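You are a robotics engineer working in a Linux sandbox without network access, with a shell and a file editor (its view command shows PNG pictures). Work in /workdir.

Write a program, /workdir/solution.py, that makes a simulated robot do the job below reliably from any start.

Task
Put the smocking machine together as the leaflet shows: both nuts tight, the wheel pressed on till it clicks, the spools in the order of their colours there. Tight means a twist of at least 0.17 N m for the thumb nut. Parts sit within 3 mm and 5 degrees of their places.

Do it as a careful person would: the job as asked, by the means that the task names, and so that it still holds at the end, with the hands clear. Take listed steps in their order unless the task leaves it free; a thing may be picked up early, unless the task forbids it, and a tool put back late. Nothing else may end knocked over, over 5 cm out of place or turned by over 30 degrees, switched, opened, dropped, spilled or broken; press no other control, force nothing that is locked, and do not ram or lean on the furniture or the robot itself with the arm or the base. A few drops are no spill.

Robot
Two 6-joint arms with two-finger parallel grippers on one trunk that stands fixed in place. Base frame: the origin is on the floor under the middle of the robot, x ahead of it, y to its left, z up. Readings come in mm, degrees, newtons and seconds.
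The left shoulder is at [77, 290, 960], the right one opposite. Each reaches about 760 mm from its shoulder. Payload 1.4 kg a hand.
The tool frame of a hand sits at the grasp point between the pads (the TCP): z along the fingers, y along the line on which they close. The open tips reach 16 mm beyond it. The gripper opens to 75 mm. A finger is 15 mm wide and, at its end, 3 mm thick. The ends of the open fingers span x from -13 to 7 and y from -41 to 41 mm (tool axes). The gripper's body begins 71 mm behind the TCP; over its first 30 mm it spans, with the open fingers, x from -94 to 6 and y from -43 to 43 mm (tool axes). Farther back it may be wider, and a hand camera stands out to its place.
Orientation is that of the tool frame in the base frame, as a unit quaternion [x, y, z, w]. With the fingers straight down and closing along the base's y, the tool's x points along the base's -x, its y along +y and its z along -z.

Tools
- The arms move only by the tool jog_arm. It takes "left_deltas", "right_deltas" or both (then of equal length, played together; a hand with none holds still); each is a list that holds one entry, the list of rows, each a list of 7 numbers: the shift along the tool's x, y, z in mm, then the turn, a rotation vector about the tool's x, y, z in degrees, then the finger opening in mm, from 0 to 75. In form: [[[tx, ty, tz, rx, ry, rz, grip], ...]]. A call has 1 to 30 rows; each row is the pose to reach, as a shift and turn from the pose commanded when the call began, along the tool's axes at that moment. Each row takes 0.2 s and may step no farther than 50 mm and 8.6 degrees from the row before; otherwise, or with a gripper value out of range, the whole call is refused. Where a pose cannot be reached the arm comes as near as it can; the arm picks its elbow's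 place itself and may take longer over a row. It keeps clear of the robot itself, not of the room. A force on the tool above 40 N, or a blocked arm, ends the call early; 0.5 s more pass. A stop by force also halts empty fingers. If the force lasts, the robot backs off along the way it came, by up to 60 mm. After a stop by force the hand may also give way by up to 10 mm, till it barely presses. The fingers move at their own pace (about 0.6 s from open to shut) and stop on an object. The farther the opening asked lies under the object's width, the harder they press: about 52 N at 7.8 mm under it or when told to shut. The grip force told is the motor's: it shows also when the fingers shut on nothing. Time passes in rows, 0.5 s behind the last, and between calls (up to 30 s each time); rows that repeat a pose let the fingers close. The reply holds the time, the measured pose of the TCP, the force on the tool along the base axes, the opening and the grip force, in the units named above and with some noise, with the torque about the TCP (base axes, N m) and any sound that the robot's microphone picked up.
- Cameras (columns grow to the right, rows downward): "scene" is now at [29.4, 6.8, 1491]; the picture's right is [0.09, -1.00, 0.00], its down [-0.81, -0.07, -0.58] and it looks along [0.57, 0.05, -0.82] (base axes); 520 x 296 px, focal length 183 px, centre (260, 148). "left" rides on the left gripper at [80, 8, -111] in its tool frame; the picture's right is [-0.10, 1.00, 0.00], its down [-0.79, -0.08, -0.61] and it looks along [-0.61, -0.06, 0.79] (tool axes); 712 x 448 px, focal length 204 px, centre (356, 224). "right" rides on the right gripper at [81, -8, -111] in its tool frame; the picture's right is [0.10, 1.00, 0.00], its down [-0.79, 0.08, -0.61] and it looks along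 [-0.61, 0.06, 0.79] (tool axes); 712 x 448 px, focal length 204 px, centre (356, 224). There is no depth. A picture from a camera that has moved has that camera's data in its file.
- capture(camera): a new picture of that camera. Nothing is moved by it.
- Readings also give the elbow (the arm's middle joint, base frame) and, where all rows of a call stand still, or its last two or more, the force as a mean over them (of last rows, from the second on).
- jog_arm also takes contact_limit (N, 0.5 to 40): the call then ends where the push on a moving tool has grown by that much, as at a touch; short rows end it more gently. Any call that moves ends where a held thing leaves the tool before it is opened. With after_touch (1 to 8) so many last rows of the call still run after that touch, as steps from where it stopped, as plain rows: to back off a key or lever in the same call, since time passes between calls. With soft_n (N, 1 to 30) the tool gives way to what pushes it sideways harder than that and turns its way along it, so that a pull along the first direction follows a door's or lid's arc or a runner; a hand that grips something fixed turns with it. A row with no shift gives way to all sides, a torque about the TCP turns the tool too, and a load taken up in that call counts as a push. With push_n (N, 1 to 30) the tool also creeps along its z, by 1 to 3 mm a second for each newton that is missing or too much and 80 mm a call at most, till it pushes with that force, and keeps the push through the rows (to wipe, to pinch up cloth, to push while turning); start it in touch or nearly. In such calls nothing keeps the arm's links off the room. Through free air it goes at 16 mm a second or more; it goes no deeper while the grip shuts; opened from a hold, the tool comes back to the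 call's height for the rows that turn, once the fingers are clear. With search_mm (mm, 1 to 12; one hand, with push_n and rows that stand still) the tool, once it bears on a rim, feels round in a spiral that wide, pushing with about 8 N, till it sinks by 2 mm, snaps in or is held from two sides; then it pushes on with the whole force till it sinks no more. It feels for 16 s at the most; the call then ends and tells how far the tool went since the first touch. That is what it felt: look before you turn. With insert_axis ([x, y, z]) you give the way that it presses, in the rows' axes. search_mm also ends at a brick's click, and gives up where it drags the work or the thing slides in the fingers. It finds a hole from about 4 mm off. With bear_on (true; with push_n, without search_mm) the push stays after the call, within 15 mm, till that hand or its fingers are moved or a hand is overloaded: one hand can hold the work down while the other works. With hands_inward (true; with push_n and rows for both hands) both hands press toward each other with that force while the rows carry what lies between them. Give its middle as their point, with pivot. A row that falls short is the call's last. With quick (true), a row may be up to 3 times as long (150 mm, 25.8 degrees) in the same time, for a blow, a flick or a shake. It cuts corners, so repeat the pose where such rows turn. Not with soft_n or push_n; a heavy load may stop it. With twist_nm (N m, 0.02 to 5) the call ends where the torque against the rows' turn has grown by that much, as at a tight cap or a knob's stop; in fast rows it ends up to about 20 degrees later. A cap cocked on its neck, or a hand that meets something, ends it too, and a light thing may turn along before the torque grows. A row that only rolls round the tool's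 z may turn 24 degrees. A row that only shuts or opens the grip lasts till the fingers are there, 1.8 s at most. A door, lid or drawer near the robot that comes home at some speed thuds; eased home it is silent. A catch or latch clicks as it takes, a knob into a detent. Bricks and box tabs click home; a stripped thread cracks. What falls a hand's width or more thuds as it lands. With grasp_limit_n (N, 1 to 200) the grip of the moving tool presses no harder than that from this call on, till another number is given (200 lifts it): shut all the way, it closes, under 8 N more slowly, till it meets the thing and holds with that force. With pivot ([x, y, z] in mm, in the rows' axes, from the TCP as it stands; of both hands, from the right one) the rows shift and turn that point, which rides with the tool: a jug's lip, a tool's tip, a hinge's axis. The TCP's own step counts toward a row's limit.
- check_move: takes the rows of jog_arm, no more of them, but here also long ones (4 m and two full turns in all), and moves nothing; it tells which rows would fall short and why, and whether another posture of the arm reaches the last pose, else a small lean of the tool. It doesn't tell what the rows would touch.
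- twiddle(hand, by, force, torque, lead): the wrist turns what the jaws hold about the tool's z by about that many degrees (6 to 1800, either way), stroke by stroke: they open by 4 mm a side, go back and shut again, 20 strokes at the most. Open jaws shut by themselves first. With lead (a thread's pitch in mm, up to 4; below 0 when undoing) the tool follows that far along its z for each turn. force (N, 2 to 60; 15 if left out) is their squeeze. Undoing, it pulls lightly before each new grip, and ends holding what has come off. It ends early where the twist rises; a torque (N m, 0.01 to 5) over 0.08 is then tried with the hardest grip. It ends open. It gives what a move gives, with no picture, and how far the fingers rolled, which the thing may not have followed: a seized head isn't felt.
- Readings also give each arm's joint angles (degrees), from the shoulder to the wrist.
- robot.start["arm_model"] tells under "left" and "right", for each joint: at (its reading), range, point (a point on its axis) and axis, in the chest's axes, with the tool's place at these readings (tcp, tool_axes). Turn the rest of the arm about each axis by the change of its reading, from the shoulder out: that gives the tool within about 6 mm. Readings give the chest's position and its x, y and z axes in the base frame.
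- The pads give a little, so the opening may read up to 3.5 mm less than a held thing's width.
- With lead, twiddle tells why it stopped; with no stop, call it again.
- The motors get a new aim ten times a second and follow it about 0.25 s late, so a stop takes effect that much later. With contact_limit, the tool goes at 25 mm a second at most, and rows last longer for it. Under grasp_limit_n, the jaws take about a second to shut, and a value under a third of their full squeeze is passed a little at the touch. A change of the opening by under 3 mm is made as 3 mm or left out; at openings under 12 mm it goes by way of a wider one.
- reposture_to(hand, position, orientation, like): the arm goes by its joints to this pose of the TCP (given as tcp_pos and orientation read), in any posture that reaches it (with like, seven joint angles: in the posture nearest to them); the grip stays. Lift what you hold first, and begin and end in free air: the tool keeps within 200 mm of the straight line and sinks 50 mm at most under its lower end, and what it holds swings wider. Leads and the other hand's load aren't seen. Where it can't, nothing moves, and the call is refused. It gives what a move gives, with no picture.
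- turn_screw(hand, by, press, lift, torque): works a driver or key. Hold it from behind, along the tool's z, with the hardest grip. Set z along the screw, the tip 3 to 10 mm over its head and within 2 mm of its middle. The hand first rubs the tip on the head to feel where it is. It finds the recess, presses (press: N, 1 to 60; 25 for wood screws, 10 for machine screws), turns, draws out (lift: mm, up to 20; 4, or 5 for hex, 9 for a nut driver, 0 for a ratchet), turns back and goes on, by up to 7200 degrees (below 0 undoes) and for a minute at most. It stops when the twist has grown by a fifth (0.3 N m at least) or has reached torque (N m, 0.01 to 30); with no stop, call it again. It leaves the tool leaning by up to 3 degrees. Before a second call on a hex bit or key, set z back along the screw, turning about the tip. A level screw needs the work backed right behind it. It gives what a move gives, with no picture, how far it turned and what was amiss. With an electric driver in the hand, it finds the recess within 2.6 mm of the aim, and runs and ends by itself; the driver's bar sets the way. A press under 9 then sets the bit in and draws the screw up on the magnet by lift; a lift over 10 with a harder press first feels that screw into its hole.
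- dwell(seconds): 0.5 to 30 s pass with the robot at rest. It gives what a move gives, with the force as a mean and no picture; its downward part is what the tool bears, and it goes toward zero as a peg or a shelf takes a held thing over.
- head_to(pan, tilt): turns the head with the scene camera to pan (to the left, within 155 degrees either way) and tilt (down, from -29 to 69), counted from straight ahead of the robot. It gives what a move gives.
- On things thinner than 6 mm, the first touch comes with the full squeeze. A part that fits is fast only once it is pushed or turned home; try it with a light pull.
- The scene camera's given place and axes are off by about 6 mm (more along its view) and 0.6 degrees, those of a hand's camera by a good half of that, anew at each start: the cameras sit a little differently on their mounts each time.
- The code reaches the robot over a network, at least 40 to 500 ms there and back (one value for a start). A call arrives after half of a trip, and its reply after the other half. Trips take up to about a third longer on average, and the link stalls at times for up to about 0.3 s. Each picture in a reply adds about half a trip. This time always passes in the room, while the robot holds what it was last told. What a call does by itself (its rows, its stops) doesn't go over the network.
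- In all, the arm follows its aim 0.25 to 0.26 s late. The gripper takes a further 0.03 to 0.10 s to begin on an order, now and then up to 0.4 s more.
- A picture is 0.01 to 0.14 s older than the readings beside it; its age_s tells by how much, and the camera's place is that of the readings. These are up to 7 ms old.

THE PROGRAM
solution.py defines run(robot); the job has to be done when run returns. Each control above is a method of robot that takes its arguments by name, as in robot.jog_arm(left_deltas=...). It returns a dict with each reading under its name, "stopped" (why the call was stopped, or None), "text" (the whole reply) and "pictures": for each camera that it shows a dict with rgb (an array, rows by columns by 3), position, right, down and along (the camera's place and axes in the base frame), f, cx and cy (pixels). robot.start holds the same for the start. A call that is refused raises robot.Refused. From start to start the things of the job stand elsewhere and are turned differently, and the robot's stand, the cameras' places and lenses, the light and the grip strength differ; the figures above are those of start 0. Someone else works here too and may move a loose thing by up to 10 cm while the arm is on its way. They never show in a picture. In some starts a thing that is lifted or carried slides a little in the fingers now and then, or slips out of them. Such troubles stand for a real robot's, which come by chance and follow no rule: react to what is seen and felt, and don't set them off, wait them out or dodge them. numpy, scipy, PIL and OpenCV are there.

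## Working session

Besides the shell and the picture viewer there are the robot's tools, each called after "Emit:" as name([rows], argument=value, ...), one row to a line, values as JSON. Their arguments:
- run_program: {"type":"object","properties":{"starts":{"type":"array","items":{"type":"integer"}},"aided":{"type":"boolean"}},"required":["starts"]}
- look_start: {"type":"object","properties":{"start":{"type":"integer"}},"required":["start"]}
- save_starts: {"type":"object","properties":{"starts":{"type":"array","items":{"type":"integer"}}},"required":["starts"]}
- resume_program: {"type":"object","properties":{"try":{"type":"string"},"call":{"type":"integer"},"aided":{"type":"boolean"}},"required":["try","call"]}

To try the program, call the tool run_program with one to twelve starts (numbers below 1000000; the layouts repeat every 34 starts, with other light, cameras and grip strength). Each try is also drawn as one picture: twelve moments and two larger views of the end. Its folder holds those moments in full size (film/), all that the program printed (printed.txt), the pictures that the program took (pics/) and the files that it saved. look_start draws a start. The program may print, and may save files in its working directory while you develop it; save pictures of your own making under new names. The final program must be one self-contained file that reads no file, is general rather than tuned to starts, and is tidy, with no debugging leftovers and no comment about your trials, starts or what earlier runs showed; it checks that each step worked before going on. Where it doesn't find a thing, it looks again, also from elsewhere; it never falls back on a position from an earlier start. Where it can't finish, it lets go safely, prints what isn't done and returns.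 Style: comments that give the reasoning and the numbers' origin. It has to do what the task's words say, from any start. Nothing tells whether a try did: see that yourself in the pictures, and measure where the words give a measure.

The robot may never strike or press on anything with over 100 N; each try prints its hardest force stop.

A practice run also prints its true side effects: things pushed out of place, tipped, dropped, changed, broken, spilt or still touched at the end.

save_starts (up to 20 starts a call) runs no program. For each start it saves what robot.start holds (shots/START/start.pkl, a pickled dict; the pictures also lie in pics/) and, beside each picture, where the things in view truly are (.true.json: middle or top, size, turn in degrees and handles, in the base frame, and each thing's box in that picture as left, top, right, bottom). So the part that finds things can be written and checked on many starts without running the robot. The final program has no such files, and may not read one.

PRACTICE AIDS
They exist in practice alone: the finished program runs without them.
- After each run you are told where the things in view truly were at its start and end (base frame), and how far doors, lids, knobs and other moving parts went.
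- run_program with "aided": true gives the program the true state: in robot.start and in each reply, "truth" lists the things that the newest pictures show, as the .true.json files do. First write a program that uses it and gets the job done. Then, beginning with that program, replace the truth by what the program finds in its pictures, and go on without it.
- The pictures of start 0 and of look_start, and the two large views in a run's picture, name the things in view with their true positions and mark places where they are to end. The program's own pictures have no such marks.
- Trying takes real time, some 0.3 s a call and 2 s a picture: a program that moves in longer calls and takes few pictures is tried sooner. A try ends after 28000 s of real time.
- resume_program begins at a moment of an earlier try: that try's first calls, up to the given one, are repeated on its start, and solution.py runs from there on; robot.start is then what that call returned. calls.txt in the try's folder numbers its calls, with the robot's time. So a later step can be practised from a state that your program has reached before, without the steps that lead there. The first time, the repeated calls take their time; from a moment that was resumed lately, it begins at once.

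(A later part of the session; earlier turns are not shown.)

```bash
cd /workdir; cat src/k_seat.py; cat src/n_search.py
```

```text
from j_carry import *
# ----------------------------------------------------------------------------
# Fitting a part into its place
# ----------------------------------------------------------------------------

SLIDING = (*ROLLERS, WHEEL)  # these have some 3.6 mm of play to each side along their axis
# Where the tries at a rim are aimed, in mm along and across the camera's line of sight: one view tells least of distance.
AIMS = [(0, 0), (0, 0), (0, 0), (1.3, 0), (-1.3, 0), (0, 1.3), (0, -1.3), (2.6, 0), (-2.6, 0)]


class Place:
    """Where a part belongs, in the frame of the machine's base.
    way: the direction in which it goes in; rims: for each thing that it has to find its way into or onto, how far
    short of its pose it meets that, and how far short it has surely passed it; foot: the point of it that meets the
    first rim, from the pose's origin; stir: the radius in which it feels for the way; short: how far short it stops
    until it is screwed or pressed home; force: the last push in N, each of which is a millimetre or two of the arm's give."""

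    def __init__(self, name, kind, T, rims, foot, stir, way=-Z, short=0.0, force=3.0):
        self.name, self.kind, self.T, self.rims, self.foot, self.stir = name, kind, T, rims, T[:3, 3] + foot, stir
        self.way, self.short, self.force, self.entry = way, short, force, rims[0][0]
        self.thing, self.done, self.failures, self.trims = None, False, 0, 0

    def pose(self, world):
        """The part's pose once it is seated."""
        return shifted(world.base[1] @ self.T, -self.way * self.short)

    def screwed_on(self):
        """Whether its nut has gone down the thread by a turn or more."""
        return self.kind is NUT and self.thing is not None and self.thing.T[2, 3] < self.T[2, 3] + self.short - PITCH

    def station(self, world):
        # The wheel goes on sideways, where no hand has a stiff line; it is pushed by allowing for the wrist's give.
        # That is the right hand's work, for the left one has to back the machine up.
        care, sides = (1.0, (-1,)) if self.kind is WHEEL else (4.0, (1, -1))
        return Station(self.kind, world.base[1] @ self.T, -self.way * (self.entry + 12), RELEASE_ROOM, care, sides=sides)


def places():
    """The leaflet's steps in their order. The heights follow from the parts' sizes: the drive roller lies on the
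    bottom of the cheeks' slots, the blocks on its journals, the top roller on them, the straps on the cheeks.
    The top roller may hang on a block's flange, and a wheel that misses its spigot shoves the roller along, so these
    two have passed only when they are nearly home."""
    axle, top = CHEEK_FOOT + CHEEK_SLOT + JOURNAL, CHEEK_FOOT + CHEEK_HEIGHT

    def pair(kind, x, z, *rest, **more):
        return [Place("%s %s" % (name, kind.name), kind, pose((x, side * SLOT_Y, z)), *rest, **more)
                for name, side in (("right", -1), ("left", 1))]

    return [*pair(CHEEK, SLOT_X, CHEEK_FOOT, [(12, 9.5)], 0 * Z, 3),
            Place(DRIVE_ROLLER.name, DRIVE_ROLLER, pose((SLOT_X, 0, axle), LYING), [(35, 32.5)], 0 * Z, 0),
            *pair(BLOCK, SLOT_X, axle + 13, [(27, 24)], -7 * Z, 3),
            Place(TOP_ROLLER.name, TOP_ROLLER, pose((SLOT_X, 0, axle + 26), LYING), [(9, 2.2)], 0 * Z, 0),
            *pair(STRAP, SLOT_X, top + 4.3, [(17.5, 14.5), (7.7, 5.8)], (STUD_X, 0, -4.3), 3),
            *pair(NUT, SLOT_X + STUD_X, top + 15.5, [(8.7, 7.7)], -6.7 * Z, 2.5, short=6.6, force=6.0),
            Place(WHEEL.name, WHEEL, pose((SLOT_X, -109.7, axle), LYING), [(10, 3.0)], 7 * Y, 2.5, way=Y, short=2.0),
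            *[Place("spool %d from the left" % (k + 1), SPOOL, pose((PIN_X, y, BASE + 15)), [(22, 19.5)], -15 * Z, 2.5)
              for k, y in enumerate(PIN_Y)]]


class Seating:
    """The held part's way into its place. T is that likeness of the place's pose which suits the grasp."""

    def __init__(self, arm, place, T):
        self.arm, self.place, self.T, self.way, self.foot = arm, place, T, place.way, apply(inv(T), place.foot)
        self.lean, self.view = 0.0, None  # mm by which the top of the cheek under it is off to the left; the last view

    def target(self, short, offset=0 * Z):
        return shifted(self.arm.world.base[1] @ self.T, offset + Y * self.lean - self.way * short)

    def over(self, short, offset=0 * Z):
        return self.target(short, offset) @ inv(self.arm.grasp)

    def across(self, v):
        return v - self.way * (v @ self.way)

    def miss(self, free=False, **options):
        """How far the part's foot is seen to be short of its place, and how far aside."""
        seen, self.view = check_hold(self.arm, free, **options)
        if not self.view.base_seen:
            raise Trouble("the machine's base is not to be seen")
        miss = apply(seen, self.foot) - apply(self.target(0), self.foot)
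        return -miss @ self.way, self.across(miss)

    def beside(self, left, aside):
        """Whether a nut that is seen so has sunk beside its stud, where it gets 3 mm lower than on it. One view tells
        little of distance, so a miss along the line of sight counts less."""
        ray = unit(self.place.foot - (self.arm.tool() @ self.arm.mount)[:3, 3])
        miss = aside + Z * min(left - self.place.short, 0)
        return self.place.kind is NUT and norm(miss - 0.45 * ray * (miss @ ray)) > 2.4

    def hover(self, offset, failures):
        """Comes to rest just short of the first rim. A part that bears on a cheek drags it along instead of sliding
        on it, and may leave it tipped; so a block, which has a millimetre to spare, is aimed with more care. After two
        failures, even a faint sign that the part has slid in the fingers is believed."""
        arm, place = self.arm, self.place
        for _ in range(2):
            tool, lean = self.over(place.entry + 3.5, offset), self.lean
            arm.slide(tool, 4.0)
            arm.settle(tool, 1.5 if place.kind is BLOCK or not place.stir else 2.8, apply(arm.grasp, self.foot))
            self.miss(free=True, margin=0.12 if failures < 2 else 0.04)
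            if place.kind in (BLOCK, STRAP, NUT):
                held = [(place.kind.shape, arm.tool() @ arm.grasp)]
                top = tipped([self.view], arm.world, pose(apply(arm.world.base[1], place.foot) + Z * place.entry), held)
                lean = apply(inv(arm.world.base[1]), top[:3, 3])[1] - place.foot[1]
            if abs(lean - self.lean) < 1.2:
                break
            self.lean = lean

    def pass_rim(self, rim, passed):
        """Each try scatters by a millimetre or two. What the misses have in common is allowed for in the next."""
        arm, place, errors = self.arm, self.place, []
        along = unit(self.across((arm.tool() @ arm.mount)[:3, 3] - place.foot))
        for aim in AIMS:
            offset = aim @ np.array([along, np.cross(self.way, along)]) - sum(errors, 0 * Z) / (len(errors) + 0.6)
            if rim == place.entry:
                self.hover(offset, len(errors))
            else:
                arm.slide(self.over(rim + 3.5, offset), 4.0)
                self.miss()
            push(arm, self.target(passed - 1.5, offset), self.foot, 3.0, place.stir, self.way)
            left, aside = self.miss()
            trace("  rim", rim, offset, "%.1f" % left, arm.force, aside, self.lean)  # DEV
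            if left < passed and not self.beside(left, aside):
                return left
            errors.append((aside - offset).clip(-5, 5))
        raise Trouble("the %s does not go in" % place.kind.name)

    def go_home(self, left):
        """Pushes on by 12 mm at a time, so that a jam meets no more than some 25 N. A part that stops for good just
        short of its place may only have slid in the fingers; that is for the look after letting go to tell."""
        place, stalls, self.lean = self.place, 0, 0.0  # on its way down it sets the cheek upright
        while stalls < 4:
            if stalls > 1:  # lets a wedged part come free
                self.arm.slide(self.over(left + 3), 4.0)
            push(self.arm, self.target(max(left - 12, place.short)), self.foot, place.force, max(place.stir, 1.5) if stalls else 0, self.way)
            before, left = left, self.miss()[0]
            trace("  seat", "%.1f" % left, self.arm.force)  # DEV
            stalls += left > before - 3
            if left < place.short + (4.5 if stalls > 2 and not place.short else 1.5):
                return
        raise Trouble("the %s jams" % place.kind.name)

    def enter(self):
        arm, place = self.arm, self.place
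        arm.travel(arm.joints(self.over(place.entry + 12)).clip(*JOINT_RANGE.T))
        self.miss(free=True)
        if spare(arm.joints(self.over(0))) < -1 or HAND_CLOUD.clearance(arm.world.relief(), self.over(place.short), arm.width) < -2.5:
            raise Trouble("the %s has slid too far in the fingers" % place.kind.name)
        self.go_home([self.pass_rim(*rim) for rim in place.rims][-1])

    def withdraw(self):
        """Draws the part back out of whatever it has entered."""
        ahead = apply(self.target(0), self.foot) - apply(self.arm.tool() @ self.arm.grasp, self.foot)
        if ahead @ self.way < self.place.entry + 6 and norm(self.across(ahead)) < 15:
            self.arm.slide(self.over(self.place.entry + 8), 4.0)


def centre_roller(arm, place):
    """Slides a roller to the middle of its play, held by itself or by its wheel. Its friction takes 2 to 3 N, which
    is more than 5 mm of the arm's give, so the push grows until it follows."""
    force = 0.0
    for _ in range(8):
        T = check_hold(arm, free=False)[0]
        miss = apply(inv(arm.world.base[1]), T[:3, 3])[1] - place.T[1, 3]
        trace("  roller off %.1f %.1f" % (miss, force))  # DEV
        if abs(miss) < 0.9:
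            break
        force = force * (force * miss > 0) + np.sign(miss) * np.clip(0.35 * abs(miss), 0.7, 1.4)
        way = -arm.world.base[1][:3, 1] * np.sign(miss)
        push(arm, shifted(T, way * abs(miss)), 0 * Z, abs(force), way=way)
    if force:
        arm.send(arm.ease())


def near_enough(kind, T, home):
    """The task's 3 mm and 5 degrees, less a little for the error of seeing. The play along an axis is seen to apart."""
    miss = gap(T, home)
    miss[1] /= 4 if kind in SLIDING else 1
    miss[3:] -= kind.round * home[:3, 2] * (miss[3:] @ home[:3, 2])
    return norm(miss[:3]) < 2.8 and norm(miss[3:]) < 4.5


def fit_fitted(views, world, thing, covered=True):
    """Measures a fitted part. A light one may hang higher than it should, unless later parts cover it."""
    others = world.bodies(but=thing)
    views = best_views(views, apply(thing.T, thing.kind.corners.mean(0)), [], 3)
    shifts = (3.5 * Y, -3.5 * Y) if thing.kind in SLIDING else () if covered or thing.kind.weight > 0.5 else (4 * Z, 8 * Z)
    starts = [thing.T] + [shifted(thing.T, shift) for shift in shifts]
    # A roller's flutes would fit its outline at any height, so it is taken to lie in its bearings.
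    information = belief((0.1, 1.5, 0.1), 0.05) if thing.kind in ROLLERS else belief((1.5, 1.5, 1), 2)
    fits = [fit_thing(views, thing.kind.shape, T, T, information, others) for T in starts]
    fit = fits[0] if thing.kind not in SLIDING and fits[0].share > max(f.share for f in fits) - 0.08 else max(fits, key=lambda f: f.share)
    trace("sits", thing.kind.name, "%.2f %d" % (fit.share, fit.visible), gap(fit.T, thing.T), np.array([f.share for f in fits]), thing.T[:3, 3])  # DEV
    return fit


def sits(views, world, thing, covered=False):
    """Whether the views show a fitted part in its place; None if they show too little of it."""
    fit = fit_fitted(views, world, thing, covered)
    return bool(fit.share > 0.45 and near_enough(thing.kind, fit.T, thing.T)) if fit.visible > GLIMPSE else None


def tipped(views, world, T, held=()):
    """Where the pose T on a cheek has got to if that is tipped in its slot. The cheek, its block and its strap are
    measured as one."""
    side = (inv(world.base[1]) @ T)[1, 3]
    mine = [t for t in world.things if t.fitted and t.kind in (CHEEK, BLOCK, STRAP) and (inv(world.base[1]) @ t.T)[1, 3] * side > 0]
    foot, shape = next(t.T for t in mine if t.kind is CHEEK), Shape()
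    for thing in mine:
        shape.add(thing.kind.shape, inv(foot) @ thing.T)
    others = [world.board, world.base, *held] + [t.body for t in world.things if not (t.lost or t.held or t in mine)]
    # It tips over a corner of its foot, 25 mm from the middle, or sideways within the slot's play.
    starts = [nudge(foot, np.array([0, 0, 0.44 * abs(ahead), aside, ahead, 0])) for ahead in (0, -4, 4, -8, 8) for aside in (0, -3, 3)]
    views = best_views(views, T[:3, 3], [], 3)
    fit = best_fit([fit_thing(views, shape, start, start, belief(0.25, (2, 2, 0.5)), others, (2, 1.4, 1, 0.8)) for start in starts])
    trace("tipped", T[1, 3], "%.2f %d" % (fit.share, fit.visible), gap(fit.T, foot), gap(fit.T @ inv(foot) @ T, T)[:3])  # DEV
    return fit.T @ inv(foot) @ T if fit.share > 0.45 and fit.visible > 5 * GLIMPSE else T


def find_hanging(views, world, place, thing):
    """Looks for a part in its place, or hanging askew over it; if it is not there, it is lost."""
    others, home = world.bodies(but=thing), place.pose(world)
    tilts = np.array([0 * X, X, -X, Y, -Y]) * 12
    starts = [nudge(home, np.r_[-place.way * short, tilt]) for short in (0, 5, 10, 16, 23) for tilt in tilts]
    fit = best_fit([fit_thing(views, thing.kind.shape, T, T, belief(3, 8), others, (4, 2.5, 1.5, 1, 0.8)) for T in starts])
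    trace("hanging", thing.kind.name, "%.2f %d" % (fit.share, fit.visible), gap(fit.T, home))  # DEV
    thing.lost = fit.share < 0.58 or fit.found < 80
    # At the axle's height a wheel can only be on its spigot, from which it can't be lifted.
    on_spigot = thing.kind is WHEEL and abs(fit.T[2, 3] - home[2, 3]) < 3
    thing.fitted = not thing.lost and (on_spigot or near_enough(thing.kind, fit.T, home))
    thing.T, thing.leaning = home if thing.fitted and not on_spigot else fit.T, not thing.fitted
    place.thing, place.done = thing if thing.fitted else None, False
from m_wheel import *
# ----------------------------------------------------------------------------
# Looking about
# ----------------------------------------------------------------------------

GAZE = rot(Y, -15) @ Z  # in the tool frame: the camera's line that passes well in front of the open fingertips
# Spots to look at, for the left and the right hand: round the board, on the machine, and along the table's far parts.
SURVEY = ([(-150, 60), (20, 60), (20, 250), (20, 440), (-150, 440), (-150, 250)], [(-150, -130), (-150, -330), (30, -330), (20, -130)])
MACHINE = ([(-10, 70), (-60, 30)], [(-60, -30), (-10, -90)])
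OUTSKIRTS = ([(-70, 150), (-200, 160), (-190, 540), (-60, 350), (90, 540), (150, 330), (140, 110)],
             [(-70, -40), (-200, -30), (-70, -240), (-180, -490), (50, -490), (150, -300), (140, -90)])


def viewpoint(arm, spot, relief, height=VIEW_HEIGHT, tilts=(-15, -5, 5, 15, 30)):
    """The cost and the joint angles of the easiest posture at that height from which the camera faces the spot."""
    best = np.inf, None
    for azimuth, tilt in itertools.product(range(-90, 91, 15), tilts):
        R = pointing(0 * Z, azimuth, tilt)[:3, :3]
        ray, offset = R @ GAZE, R @ arm.mount[:3, 3]
        tool = pose(spot + ray * (height + offset[2] - spot[2]) / ray[2] - offset, R)
        q = arm.joints(tool)
        cost = ((tilt - tilts[1]) / 20) ** 2 + (q[5] / 50) ** 2 + (max(25 - spare(q), 0) / 10) ** 2 + blindness(q, apply(inv(tool), spot))
        if spare(q) > 3 and cost < best[0] and HAND_CLOUD.clearance(relief, tool, FULL_OPENING, wider=12) > 4:
            best = cost, q
    return best


def use(arm, arms):
    """Gets the other arm out of this one's way."""
    for other in arms:
        if other is not arm:
            other.park()
    return arm


def visit(arm, arms, spots, **options):
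    """Views of those spots that the arm can face."""
    views, relief = [], arm.world.relief()
    for spot in spots:
        q = viewpoint(arm, spot, relief, **options)[1]
        try:
            if q is not None:
                use(arm, arms).travel(q, FULL_OPENING)
                views.append(arm.look())
        except Trouble as trouble:
            print("a view is left out:", trouble)
    return [view for view in views if view.located]


def nearer(arms, spot, **options):
    relief = arms[0].world.relief()
    return min(arms, key=lambda arm: viewpoint(arm, spot, relief, **options)[0] + norm(apply(arm.site, shoulder(arm.side)) - spot) / 100)


def look_round(arms, spot):
    """Three views of what lies within some 150 mm of a spot."""
    spot = np.r_[spot[:2], MAT]
    return visit(nearer(arms, spot), arms, spot + circle(0 * Z, Z, 65, 3)[0])


def survey(arms, spots):
    return [view for arm, mine in zip(arms, spots) for view in visit(arm, arms, [np.r_[spot, MAT] for spot in mine])]


def search(arms, views=()):
    """Looks for the lost parts: round where they were, then all over the board, then beyond it."""
    world, views = arms[0].world, list(views)
    for spots in (None, SURVEY, OUTSKIRTS):
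        if spots and world.lost():
            views += survey(arms, spots)
        for thing in [] if spots else world.lost():
            views += [] if thing.T is None else look_round(arms, thing.T[:3, 3])
        check_loose(views, world)
        place_lost(views, world)
    return views


def calibrate(arm):
    """Finds the camera's mount and, from a first view of the board, the arm's errors."""
    for x, y, azimuth in ((-110, 170, -25), (-80, 120, -40), (-130, 240, 0)):
        arm.travel(arm.joints(pointing((x, y * arm.side, 880), azimuth * arm.side, 5)).clip(*JOINT_RANGE.T))
        if arm.find_mount() and arm.look().located:
            return
    raise Trouble("the %s hand's camera does not make out its fingers and the board" % arm.name)


def find_world(robot):
    """The board and the leaflet, from the scene camera."""
    for pan, tilt in ((0, 52), (-15, 46), (15, 46), (0, 62), (0, 38)):
        robot.head_to(pan=pan, tilt=tilt)
        view = View(robot.capture(camera="scene")["pictures"]["scene"])
        board = find_board(view)
        if board is not None:
            world = World(inv(board))
            view.T = locate_camera(view, world.bodies(), world.site @ view.told, belief(15, 1.0)).T
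            leaflet = find_leaflet(view)
            if leaflet is not None:
                world.scenery = [(LEAFLET, leaflet)]
                return world
    raise Trouble("the board and the leaflet are not in sight")


def read_leaflet(arms, views):
    """The spools' colours as the leaflet has them, from a close view of its drawing."""
    world = arms[0].world
    for height, aside in ((900, 0), (925, 0), (900, 40), (900, -40), (880, 0)):
        T = world.scenery[0][1]
        spot, options = apply(T, on_leaflet([DRAWN_THREADS[2] + (aside, 0)]))[0], dict(height=height, tilts=(30, 40, 50))
        for view in visit(nearer(arms, spot, **options), arms, [spot], **options):
            others = world.machine() + [thing.body for thing in world.loose()]
            T = fit_thing(views + [view], LEAFLET, T, T, belief((10, 10, 2), (0.5, 0.5, 3)), others, (6, 4, 3, 2, 1.4, 1, 0.8)).T
            world.scenery = [(LEAFLET, T)]
            colours = drawn_colours(view, T)
            if colours is not None:
                return colours
    raise Trouble("the leaflet's drawing can't be read")
```

```bash
cd /workdir; cat src/o_job.py
```

```text
from n_search import *
# ----------------------------------------------------------------------------
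# The job
# ----------------------------------------------------------------------------

ATTEMPTS = 8  # for each place


class Job:
    def __init__(self, robot):
        self.robot, self.arms, self.places = robot, [Arm(robot, "left"), Arm(robot, "right")], places()
        self.world = self.drawn = None

    def prepare(self):
        """Finds the board, the leaflet and all parts. Those that lie oddly get a closer look."""
        for arm in self.arms:
            arm.park()
        world = self.world = find_world(self.robot)
        views = []
        for arm in self.arms:
            arm.site, arm.world = world.site, world
        for arm, spots in zip(self.arms, SURVEY):
            calibrate(use(arm, self.arms))
            views += visit(arm, self.arms, [np.r_[spot, MAT] for spot in spots])
        place_lost(views, world)
        self.drawn = read_leaflet(self.arms, views)
        for thing in world.loose():
            thing.lost = thing.leaning or not thing.kind.upright(thing.T)
        if world.lost():
            search(self.arms, views)

    def spool_order(self):
        """The spools as they belong on the pins, from the left."""
        spools = [thing for thing in self.world.things if thing.kind is SPOOL]
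        for spool in spools:
            spool.lost |= spool.colour is None
        if any(spool.colour is None for spool in spools):
            raise Trouble("a spool is missing")
        return [spools[k] for k in match_colours(self.drawn, [spool.colour for spool in spools])]

    def part_for(self, place):
        things = [thing for thing in self.world.loose() if thing.kind is place.kind]
        if place.kind is SPOOL:
            right = self.spool_order()[PIN_Y.index(place.T[1, 3])]
            things = [thing for thing in things if thing is right] or ([] if right.lost else things)
        if not things:
            raise Trouble("the part for the %s is missing" % place.name)
        return min(things, key=lambda thing: norm(thing.T[:3, 3] - place.T[:3, 3]))

    def pick_up(self, thing, move):
        trace("=====", thing.kind.name, thing.T[:3, 3], move.arm.name, "%.1f" % move.cost, "to", move.left[:3, 3], "call", self.robot.n)  # DEV
        take(use(move.arm, self.arms), thing, move)
        lift(move.arm)
        check_hold(move.arm)

    def to_come(self, before=None):
        """The parts as they will stand in the machine: all of them, or those that go in before that kind."""
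        places = itertools.takewhile(lambda place: place.kind is not before, self.places)
        return [(place.kind.shape, place.pose(self.world)) for place in places]

    def make_room(self):
        """Moves parts off the base, and away from where the growing machine would keep the hands from them."""
        world = self.world
        for thing in world.loose():
            if world.level(thing.T[None, :3, 3])[0] == BASE and not thing.leaning:
                self.clear_away([thing])
            elif not self.places[0].thing and thing.kind.weight < 0.3 and norm(thing.T[:2, 3]) < 230:
                reliefs = [Relief([world.base] + bodies, world.ground) for bodies in ([], self.to_come(thing.kind))]
                now, later = (Station(thing.kind, thing.T).rate(self.arms, relief).check(relief).costs.min() for relief in reliefs)
                if later > now + 5:
                    self.clear_away([thing])

    def clear_away(self, things):
        """Carries the first of these parts that a hand can get at to a free spot."""
        for thing in things:
            start = pick_station(thing, self.arms, self.world.relief(but=thing))
            if np.isfinite(start.costs).any():
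                move = move_aside(start, self.arms, Relief(self.to_come(), self.world.relief()))
                self.pick_up(thing, move)
                put_down(move.arm, move.left)
                return

    def nearest(self, points, but=None):
        """The loose parts within a hand's width of these points, the nearest first."""
        distance = {t: min(norm((t.T[:3, 3] - p)[:2]) for p in points) for t in self.world.loose() if t is not but}
        return sorted((t for t in distance if distance[t] < 90), key=distance.get)

    def bring(self, place):
        """Picks up the right part with a grasp that suits the place, by way of stops on the mat if need be."""
        self.make_room()
        world, thing = self.world, self.part_for(place)
        for _ in range(4):
            goal = place.station(world)
            try:
                move = next_move(thing, goal, self.arms, world.relief(but=thing))
            except Trouble:
                self.clear_away(self.nearest([thing.T[:3, 3], goal.T[:3, 3]], but=thing))
                raise
            seating = Seating(move.arm, place, inv(world.base[1]) @ move.left)
            self.pick_up(thing, move)
            if move.end is goal:
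                return seating
            put_down(move.arm, move.left)
        raise Trouble("the %s gets no nearer to its place" % thing.kind.name)

    def insert(self, place):
        """Brings the part into its place. If it does not go home, it is drawn back and tried once more. Returns the
        arm, which still holds it."""
        seating = self.bring(place)
        arm, thing = seating.arm, seating.arm.thing
        for last in (False, True):
            try:
                seating.enter()
                thing.T, thing.fitted, place.thing = seating.target(place.short), True, thing
                if place.kind is WHEEL:
                    press_wheel(arm, self.arms[0])
                return arm
            except Trouble as trouble:
                trace("AGAIN", place.name, trouble, self.robot.n)  # DEV
                if arm.width < 3 or place.kind is WHEEL and clicked(*self.arms):
                    raise
                thing.fitted, place.thing = False, None
                seating.withdraw()
                if last:
                    raise
                print("%s: %s" % (place.name, trouble))

    def retake(self, thing, arms):
        """Grips a fitted part where it stands. Returns the arm."""
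        relief = self.world.relief(but=thing)
        station = Station(thing.kind, thing.T, Z * 10, shunned=thing.missed).rate(arms, relief).check(relief)
        move = Move(arms, station, station)
        if not np.isfinite(move.cost):
            raise Trouble("no hand can get at the %s in the machine" % thing.kind.name)
        trace("===== retake", thing.kind.name, thing.T[:3, 3], move.arm.name, "%.1f" % move.cost, "call", self.robot.n)  # DEV
        take(use(move.arm, self.arms), thing, move)
        return move.arm

    def fit_wheel(self, place):
        left, right = self.arms
        if place.thing is None:
            left.heard = right.heard = ""
            self.insert(place)
        elif not clicked(left, right):  # it has been left on its spigot
            press_wheel(self.retake(place.thing, [right]), left)
        place.thing.T = self.world.base[1] @ place.T
        if right.thing:
            centre_roller(right, place)
            release(right)

    def fit_part(self, place):
        arm = self.insert(place)
        if place.kind in ROLLERS:
            centre_roller(arm, place)
        release(arm)
        views = [arm.look()]
        if sits(views, self.world, place.thing) is False:
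            views += look_round(self.arms, place.T[:3, 3])
            if sits(views, self.world, place.thing) is False:
                find_hanging(views, self.world, place, place.thing)
        if place.thing is None:
            raise Trouble("the %s does not sit right" % place.name)

    def fill(self, place):
        if place.kind is WHEEL:
            self.fit_wheel(place)
        elif place.thing is None:
            self.fit_part(place)
        if place.kind is NUT:
            strokes = plan_strokes(self.arms, place)
            use(strokes.arm, self.arms)
            tighten(strokes, place)
        place.done = True
        if place.kind in (DRIVE_ROLLER, BLOCK, NUT, WHEEL):
            self.true_up()

    def astray(self, views):
        """The work drags rollers along their axes and tips cheeks in their slots. Yields the place of each part by
        which such a thing can be put right, and that part's pose. Under the top roller, the drive roller is got at
        by its wheel."""
        under = [DRIVE_ROLLER] if any(place.kind is TOP_ROLLER and place.thing for place in self.places) else []
        for place in self.places:
            if place.done and place.kind in SLIDING and place.kind not in under:
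                fit = fit_fitted(views, self.world, place.thing)
                if fit.share > 0.45 and abs(fit.T[1, 3] - place.thing.T[1, 3]) > 1.6:
                    yield place, shifted(place.thing.T, Y * (fit.T[1, 3] - place.thing.T[1, 3]))
        for place in self.places:
            if place.screwed_on():
                T = tipped(views, self.world, place.thing.T)
                if norm(T[:3, 3] - place.thing.T[:3, 3]) > 2.3:
                    yield place, T

    def true_up(self):
        """Looks at the machine and puts right what has gone astray, three times at the most for each part.
        Returns the last views."""
        while True:
            views = survey(self.arms, MACHINE)
            place, T = next(((place, T) for place, T in self.astray(views) if place.trims < 3), (None, None))
            if place is None:
                return views
            place.trims, thing = place.trims + 1, place.thing
            trace("TRIM", place.name, gap(T, thing.T), self.robot.n)  # DEV
            home, thing.T = inv(self.world.base[1]) @ thing.T, T
            try:
                arm = self.retake(thing, self.arms)
                if place.kind is NUT:
                    upright = swing(thing.T[:3, 2], Z) @ thing.T[:3, :3]
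                    push(arm, pose(apply(self.world.base[1], home[:3, 3]), upright), 0 * Z, 8.0)
                    arm.send(arm.ease())
                else:
                    centre_roller(arm, place)
            except Trouble as trouble:
                print("%s: %s" % (place.name, trouble))
            thing.T = self.world.base[1] @ home
            self.free_hands()

    def free_hands(self):
        """Each hand lets go where that is safe: a part in its place stays there, any other goes onto the mat."""
        for arm in self.arms:
            thing = arm.thing
            if thing:
                arm.send(arm.ease())
            if thing and arm.width < 3:
                thing.held, thing.lost, arm.thing, arm.load = False, not thing.fitted, None, 0.0
                if thing.lost:
                    thing.T = arm.tool() @ arm.grasp
            elif thing and thing.fitted:
                release(arm)
            elif thing:
                lift(arm)
                start = Station(thing.kind, arm.tool() @ arm.grasp)
                start.costs = np.full((1, *start.tools.shape[:2]), np.inf)
                start.costs[0, 0, arm.hold] = 0
                put_down(arm, move_aside(start, [arm], self.world.relief()).left)
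            elif arm.opening == 0 and arm.width > 3:
                arm.send(arm.ease())
                arm.set_fingers(min(arm.width + 11, FULL_OPENING))

    def inspect(self):
        """Looks at the machine, and opens those places anew whose parts can be put right without undoing others.
        Returns the views, and the places whose parts are seen amiss."""
        views = self.true_up()
        filled, amiss = [place for place in self.places if place.thing], []
        for place in filled:
            covered = place.kind is not filled[-1].kind
            if sits(views, self.world, place.thing, covered) is not False:
                continue
            close = look_round(self.arms, place.thing.T[:3, 3])
            views += close
            if sits(close, self.world, place.thing, covered) is False:
                amiss.append(place)
                if not (covered or place.screwed_on() or place.kind is WHEEL and clicked(*self.arms)):
                    find_hanging(close, self.world, place, place.thing)
        return views, amiss

    def recover(self, place):
        """Takes stock after something went wrong. If a part stays missing, it may have been taken for another, so no
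        loose part's place is trusted."""
        world = self.world
        self.free_hands()
        if place.failures % 3 == 0 and any(thing.kind is place.kind for thing in world.lost()):
            for thing in world.loose():
                thing.lost, thing.T = True, None
        views = self.inspect()[0]
        check_loose(views, world)
        if world.lost():
            search(self.arms, views)
        thing = next((t for t in world.lost() if t.kind is place.kind), None)
        if thing and not place.thing:  # it may have slipped from the fingers into its place
            find_hanging(look_round(self.arms, place.T[:3, 3]), world, place, thing)

    def assemble(self):
        troubled = False
        while not all(place.done for place in self.places):
            place = next(place for place in self.places if not place.done)
            try:
                if self.drawn is None:
                    self.prepare()
                elif troubled:
                    self.recover(place)
                else:
                    self.fill(place)
                    print("fitted:", place.name)
                    trace("DONE", place.name, self.robot.n, self.robot.last["clock"])  # DEV
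                troubled = False
            except Trouble as trouble:
                print("%s: %s" % (place.name, trouble))
                trace("TROUBLE", place.name, trouble, self.robot.n, self.robot.last["clock"])  # DEV
                place.failures, troubled = place.failures + 1, True
                if place.failures >= 5 and place.kind in (NUT, WHEEL, SPOOL): place.done = None; self.places = [p for p in self.places if p is not place]; print("SKIP"); continue  # DEV
                if place.failures >= 6: raise  # DEV
                if place.failures >= ATTEMPTS:
                    raise

    def check(self):
        """The last look at the whole machine. Returns what is amiss; places that can be put right are open again."""
        views, amiss = self.inspect()
        amiss += [place for place, _ in self.astray(views) if place.trims >= 3]
        pins = [place for place in self.places if place.kind is SPOOL]
        colours = [place.thing and thread_colour(views, self.world, place.thing) for place in pins]
        if all(colour is not None for colour in colours):
            for place, colour in zip(pins, colours):
                place.thing.colour = colour
            for place, spool in zip(pins, self.spool_order()):
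                if place.thing is not spool:
                    place.thing.fitted = False
                    place.thing, place.done = None, False
        return amiss

    def leave(self):
        """Lets go of whatever is held and takes both hands clear."""
        def last_resort():
            for arm in self.arms:
                if arm.thing:
                    lower(arm)

        for step in [self.free_hands, self.free_hands, last_resort] + [arm.park for arm in self.arms] * 2:
            try:
                step()
            except Trouble as trouble:
                print("while leaving:", trouble)


def run(robot):
    robot = Rec(robot)  # DEV
    job, amiss = Job(robot), []
    robot.job = job  # DEV
    try:
        for _ in range(3):
            job.assemble()
            amiss = job.check()
            if all(place.done for place in job.places):
                break
    except (Trouble, robot.Refused) as trouble:
        print("giving up:", trouble)
    except Exception: print("CRASH", traceback.format_exc()[-900:])  # DEV
    job.leave()
    undone = [place.name for place in job.places if place in amiss or not place.done]
    print("not done: " + ", ".join(undone) if undone else "the machine is put together")
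    robot.judge(job)  # DEV
```

```bash
cd /workdir; cat src/d_parts.py; cat dev/f1.py | head -60
```

```text
from c_shape import *
# ----------------------------------------------------------------------------
# The kit, as measured in close pictures. All places are in the board's frame: its origin is under the middle of
# the machine's base, x runs away from the robot, y to the left, and z is the height over the floor
# ----------------------------------------------------------------------------

TABLE, MAT, BASE = 740.0, 749.1, 765.0  # heights of the three surfaces
BOARD = np.array([[-190.0, -400.0], [130.0, 400.0]])
SLOT_X, SLOT_Y = 25.0, 85.0  # middles of the base's two slots
PIN_X, PIN_Y, PIN_TOP = -47.0, (80.0, 40.0, 0.0, -40.0, -80.0), 787.0  # the spools' pins, from the left
CHEEK_FOOT = 753.0  # height of a seated cheek's bottom
CHEEK_HEIGHT, CHEEK_SLOT, STUD_X, STUD_TOP = 67.0, 28.0, 16.5, 84.5  # in the cheek's own frame
JOURNAL, SHOULDER = 6.0, 99.0  # a roller's bearing radius, and where the drive roller steps down for the wheel
PITCH = 1.0  # of the studs' thread, as a nut is seen to sink
DARK = 0.8  # of the rollers' and the blocks' edges, a fifth is black on black
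LYING = rot(X, 90)  # lays a round part's axis (its z) along -y


def slot(shape, x, y, top):
    """A slot for a cheek."""
    shape.rectangle(x - 25.5, x + 25.5, y - 6.4, y + 6.4, top)
    shape.box((x - 25.5, y - 6.4, top - 1), (x + 25.5, y + 6.4, top - 0.5), edges=False)


def board_shape():
    s = Shape(2.5)
    s.box((*BOARD[0], TABLE), (*BOARD[1], MAT), edges=False)
    s.rectangle(-185.1, 124.9, -395.1, 395.1, MAT)
    s.box((10, 180, MAT), (90, 320, 760.9))  # the cheeks' rack
    s.box((-155, -340, MAT), (-95.2, -300, 758.9))  # the wheel's stand
    for side in (1, -1):
        slot(s, 50, 250 + side * 35, 760.9)
        s.box((-13.5, side * 83 - 255, MAT), (83.5, side * 83 - 245, 767))  # the rollers' cradle
    s.pitch = 1.0
    for y in PIN_Y:
        s.rod((-130, 200 + 1.25 * y, 0), Z, 1.9, MAT, 761.2, (False, True))  # pegs for spare spools
    return s


def base_shape():
    s = Shape(2.5)
    s.box((-70, -100, MAT), (70, 100, BASE))
    for side in (1, -1):
        slot(s, SLOT_X, side * SLOT_Y, BASE)
    s.pitch = 1.0
    for y in PIN_Y:
        s.rod((PIN_X, y, 0), Z, 2.4, BASE, PIN_TOP, (False, True))
    return s


def leaflet_shape():
    """The leaflet on its easel. The origin is under the middle of its lower edge, at the table's height."""
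    s = Shape(4.0)
    s.loop(on_leaflet([(-210, 0), (210, 0), (210, 300), (-210, 300)]))
    s.pitch = 1.5
    s.line(*on_leaflet([(-76, 33), (-6, 11.5)]))  # the base in the drawing of the finished machine
    s.line(*on_leaflet([(-6, 11.5), (15, 29.5)]))
    s.solids.append(Solid(np.vstack([on_leaflet([(-210, 300), (210, 300), (-210, 0), (210, 0)]), box_corners((0, -210, 0), (193, 210, 1))])))
    return s


def on_leaflet(places):
    """Points of the leaflet, given in mm to the right and up from the middle of its lower edge. It leans by 30 degrees."""
    return np.asarray(places, float) @ [-Y, rot(Y, 30) @ Z] + Z * 5.4


def cheek_shape():
    s, top, low = Shape(), CHEEK_HEIGHT - 0.2, CHEEK_SLOT - 0.2
    s.prism([(-24.8, 0), (24.8, 0), (24.8, top), (6.4, top), (6.4, low), (-6.4, low), (-6.4, top), (-24.8, top)], -5.9, 5.9)
    for x0, x1, z in ((-24.8, -6.4, top), (6.4, 24.8, top), (-24.8, 24.8, low)):
        s.box((x0, -5.9, 0), (x1, 5.9, z), edges=False)
    s.rod((STUD_X, 0, 0), Z, 2.9, top, STUD_TOP)
    s.rod((-STUD_X, 0, 0), Z, 2.65, top, 74.7)
    return s


def roller_shape(drive):
    s = Shape(1.5, DARK)
    s.rod(0 * Z, Z, 12.65, -73, 73)
    s.rod(0 * Z, Z, 5.9, -94, -73, (True, False))
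    s.rod(0 * Z, Z, 5.9, 73, SHOULDER if drive else 94, (False, True))
    if drive:
        s.rod(0 * Z, Z, 3.8, SHOULDER, 112.3, (False, True))
    return s


def block_shape():
    s = Shape(0.7, DARK)
    s.box((-10.9, 7, -7), (10.9, 9.4, 7))
    s.box((-10.9, -9.4, -7), (10.9, -7, 7))
    s.box((-5.8, -7, -7), (5.8, 7, 7))
    return s


def strap_shape():
    s = Shape(0.7)
    s.box((-24.85, -7.2, -4.35), (24.85, 7.2, 4.35))
    for x, z in itertools.product((STUD_X, -STUD_X), (4.35, -4.35)):
        s.rim((x, 0, z), Z, 3.5)
    return s


def nut_shape():
    s = Shape(0.7)
    s.rod(0 * Z, Z, 12.3, -1.8, 6.7)
    s.rod(0 * Z, Z, 6.0, -6.7, -1.8, (True, False))
    for z in (6.7, -6.7):
        s.rim(z * Z, Z, 3.5)
    return s


def wheel_shape():
    s = Shape()
    s.rod(0 * Z, Z, 21.9, -7.1, 7.1)
    s.rim(-7.4 * Z, Z, 4.2)
    return s


def spool_shape():
    s = Shape(0.7)
    s.rod(0 * Z, Z, 11.1, -14.3, 14.3, (False, False))
    for z in (15, -15):
        s.rod(0 * Z, Z, 11.8, *sorted((z, z * 14.3 / 15)))
        s.rim(z * Z, Z, 3.5)
    return s


class Kind:
    """A sort of part.
    grips: closing axis, point between the pads, width, how far the tips may reach past that point (best first), cost,
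    and perhaps how far they may be set off sideways: tilted fingers then reach past it without meeting the mat;
    rests: the axes that point up when it lies still, the usual one first;
    flips: the axes about which half a turn leaves it the same, as any turn about z does for a round part;
    weight in N."""

    def __init__(self, name, shape, grips, rests, flips=(), round_part=False, weight=0.2):
        self.name, self.shape, self.round, self.weight = name, shape, round_part, weight
        self.rests = [swing(up, Z) for up in rests]
        self.flips = [np.eye(3)] + [rot(axis, 180) for axis in flips]
        spins = [rot(Z, a) for a in range(0, 360, 10)] if round_part else [np.eye(3)]
        self.alike = np.array([pose(R=flip @ spin) for flip in self.flips for spin in spins])
        self.corners, self.cloud = np.vstack([shape.corners() @ spin for spin in spins[:3]]), shape.cloud(3.0)
        grasps = []  # the tool's pose in the part's frame, coming from all round each closing axis
        for axis, point, width, depths, cost, *offsets in grips:
            for y, angle, depth, offset in itertools.product((axis, -axis), range(0, 360, 5), depths, offsets or [0]):
                z = rot(axis, angle) @ np.roll(axis, 1)
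                T = pose(point, np.c_[np.cross(y, z), y, z]) @ pose(X * offset + Z * depth - TIP_MIDDLE)
                grasps.append((T, width, cost + 0.25 * abs(depths[0] - depth)))
        self.grasps, self.widths, self.costs = map(np.array, zip(*grasps))
        Kind.known[name] = self  # DEV

    known = {}  # DEV
    def __reduce__(self): return (kind_named, (self.name,))  # DEV

    def resting(self, R, x, y, level):
        """Its pose when it is turned by R and its lowest point is at that level."""
        return pose((x, y, level - (self.corners @ R[2]).min()), R)

    def upright(self, T):
        """Whether at the pose T it lies the usual way up."""
        return ((T @ self.alike)[:, 2, :3] @ self.rests[0][2]).max() > 0.99


def kind_named(name): return Kind.known[name]  # DEV
TIP_MIDDLE = np.array([1.75, 0, 16])  # the middle of the fingers' end edge, in the tool frame
CHEEK = Kind("cheek", cheek_shape(), [(Y, (-14, 0, 52), 12.0, (10,), 0), (X, (0, 0, 55), 49.6, (6, 3, 0), 4)],
             (Z, Y, -Y, X, -X), weight=0.8)
DRIVE_ROLLER = Kind("drive roller", roller_shape(True), [(X, (0, 0, 0), 25.3, (9, 6, 4), 0)], (X,), (), True, 3.0)
TOP_ROLLER = Kind("top roller", roller_shape(False), [(X, (0, 0, 0), 25.3, (9, 6, 4), 0)], (X,), (X,), True, 3.0)
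# Blocks and straps go in right beside a roller's end, whose crest the fingers pass best if they hold them off the middle.
BLOCK = Kind("bearing block", block_shape(), [(Y, (0, 0, 0), 19.0, (3, 1, -1, -2, -3), 0), (Y, (5, 0, 0), 19.0, (2, 0, -1, -2), 0.5),
                                              (X, (0, 0, 0), 21.8, (3, 1, -1), 4), (Z, (0, 0, 0), 14.0, (3, 1, -1), 4)], (Z, X, Y), (X, Y, Z))
STRAP = Kind("top strap", strap_shape(), [(Y, (0, 0, 0), 14.5, (2, 0), 0), (Y, (15, 0, 0), 14.5, (2, 1, 0, -1), 0.5),
                                          (X, (0, 0, 0), 49.7, (2, 0), 4), (X, (0, 0, 0), 49.7, (2,), 4.2, 3.3, -3.3),
                                          (Z, (0, 0, 0), 8.7, (3, 1), 4)], (Z, Y), (X, Y, Z))
NUT = Kind("thumb nut", nut_shape(), [(X, (0, 0, 2.5), 24.6, (5, 3, 1), 0), (X, (0, 0, 2.5), 24.6, (2,), 1.2, 3.3, -3.3),
                                      (Z, (0, 0, 0), 13.4, (3, 1), 4)], (Z, X, -Z), (), True)
WHEEL = Kind("hand wheel", wheel_shape(), [(X, (0, 0, 0), 44.0, (5, 3, 1), 0)], (X, Z, -Z), (), True, 0.3)
SPOOL = Kind("spool", spool_shape(), [(X, (0, 0, 0), 23.0, (4, 1, -2), 0)], (Z, X), (X,), True)
ROLLERS = (DRIVE_ROLLER, TOP_ROLLER)
PARTS = {CHEEK: 2, DRIVE_ROLLER: 1, BLOCK: 2, TOP_ROLLER: 1, STRAP: 2, NUT: 2, WHEEL: 1, SPOOL: 5}
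# How a part sits in the board's rack, cradle or stand. Whether it is there is for the pictures to tell.
HOLDERS = [(CHEEK, pose((50, 215, 751))), (CHEEK, pose((50, 285, 751))), (DRIVE_ROLLER, pose((0, -250, 766.8), LYING)),
           (TOP_ROLLER, pose((70, -250, 766.8), LYING)), (WHEEL, pose((-123.5, -320, 773.1), LYING))]


class Thing:
    """One part and where it is believed to be; if it is lost, where it was seen last, or None."""

    def __init__(self, kind):
        self.kind, self.T, self.colour = kind, None, None
        self.lost, self.held, self.fitted, self.leaning = True, False, False, False
        self.missed = []  # the tool's poses at which taking it has failed

    @property
    def body(self):
        return self.kind.shape, self.T


class Relief:
    """The height of whatever stands on the table, on a grid of 1 mm. The hands come from above, so a pose that
    clears this can also be reached straight down."""

    LOW, SIZE = np.array([-620.0, -850.0]), np.array([980, 1800])

    def __init__(self, bodies, under=None):
        self.heights = np.full(self.SIZE, TABLE, np.float32) if under is None else under.heights.copy()
        self.widened = {}
        for shape, T in bodies:
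            for solid in shape.solids:
                cells = self.cells(apply(T, solid.corners))
                (i0, j0), (i1, j1) = cells.min(0), cells.max(0) + 1
                x, y = np.ogrid[i0:i1, j0:j1]
                top, bottom = np.inf, -np.inf
                for *normal, offset in solid.planes @ inv(T):
                    level = -(normal[0] * (x + self.LOW[0]) + normal[1] * (y + self.LOW[1]) + offset)
                    if normal[2] > -1e-5:
                        top = np.minimum(top, level / max(normal[2], 1e-5))
                    else:
                        bottom = np.maximum(bottom, level / normal[2])
                patch = self.heights[i0:i1, j0:j1]
                patch[:] = np.where(top >= bottom, np.maximum(patch, top), patch)

    def cells(self, points):
        return np.round(points[..., :2] - self.LOW).astype(int).clip(0, self.SIZE - 1)

    def height(self, points, margin):
        """The height of the highest thing within `margin` mm of each point."""
        if margin not in self.widened:
            disc = cv2.getStructuringElement(cv2.MORPH_ELLIPSE, (2 * margin + 1,) * 2)
            self.widened[margin] = cv2.dilate(self.heights, disc)
        cells = self.cells(points)
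        return self.widened[margin][cells[..., 0], cells[..., 1]]

    def clearance(self, points, margin):
        return (points[..., 2] - self.height(points, margin)).min(-1)


class World:
    """The board, the machine's base on it, the parts, and where the robot stands (site: its frame in the board's)."""

    def __init__(self, site):
        self.site = site
        self.board, self.base = (board_shape(), np.eye(4)), (base_shape(), np.eye(4))
        self.things, self.scenery = [Thing(kind) for kind, count in PARTS.items() for _ in range(count)], []
        cloths = Shape()
        cloths.box((-230, 660, TABLE), (320, 940, 850), edges=False)  # heaps at the table's left end
        self.ground = Relief([self.board, (cloths, np.eye(4))])

    def machine(self):
        return [self.base] + [t.body for t in self.things if t.fitted and not t.held]

    def move_base(self, T):
        """The base lies loose on the mat, and takes along what is fitted to it."""
        for thing in self.things:
            if thing.fitted:
                thing.T = T @ inv(self.base[1]) @ thing.T
        self.base = self.base[0], T

    def lost(self):
        return [t for t in self.things if t.lost]

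    def loose(self):
        return [t for t in self.things if not (t.fitted or t.held or t.lost)]

    def bodies(self, but=None):
        """All that stands still."""
        return [self.board, self.base] + self.scenery + [t.body for t in self.things if not (t.held or t.lost or t is but)]

    def relief(self, but=None):
        return Relief(self.bodies(but)[1:], self.ground)

    def floors(self):
        """The broad boxes of the board and the base, on which a part can lie: (solid, pose), the lowest first."""
        return [(s, T) for shape, T in (self.board, self.base) for s in shape.solids if np.ptp(s.corners, axis=0)[:2].min() > 45]

    def level(self, points):
        """The height of the floor under each point."""
        level = np.full(np.shape(points)[:-1], TABLE)
        for solid, T in self.floors():
            over = (np.abs(apply(inv(T), points) - solid.middle)[..., :2] < np.ptp(solid.corners, axis=0)[:2] / 2).all(-1)
            level[over] = solid.corners[:, 2].max()
        return level
from notes import *
K={k.name:k for k in PARTS}
def world_at(L):
    w=World(np.eye(4)); w.base=(w.base[0],L['base']); w.scenery=[(LEAFLET,T) for T in L['scenery']]
    for t,(n,T,f,h,l,le) in zip(w.things,L['things']): t.T,t.fitted,t.held,t.lost,t.leaning=T,f,h,l,le
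    return w
def views_of(R,looks,a,b):
    out=[]
    for L in looks:
        if a<=L['n']<=b and L['located']: out.append(R.view(L['n'],L)); last=L
    return out,last
if __name__=='__main__':
    R=Run('036_start310'); looks=pickle.load(open(R.d+'/looks.pkl','rb'))
    for a,b in((640,680),(640,700),(728,742),(728,765),(816,830)):
        views,L=views_of(R,looks,a,b); w=world_at(L)
        for spot in patches(views,w):
            for o in explain(views,w,spot,[SPOOL])[:2]: print(a,b,spot,o.T[:3,3].round(1),o.T[2,:3].round(1),o.leaning,'%d %.2f %.2f'%(o.score,o.share,o.odd))
```

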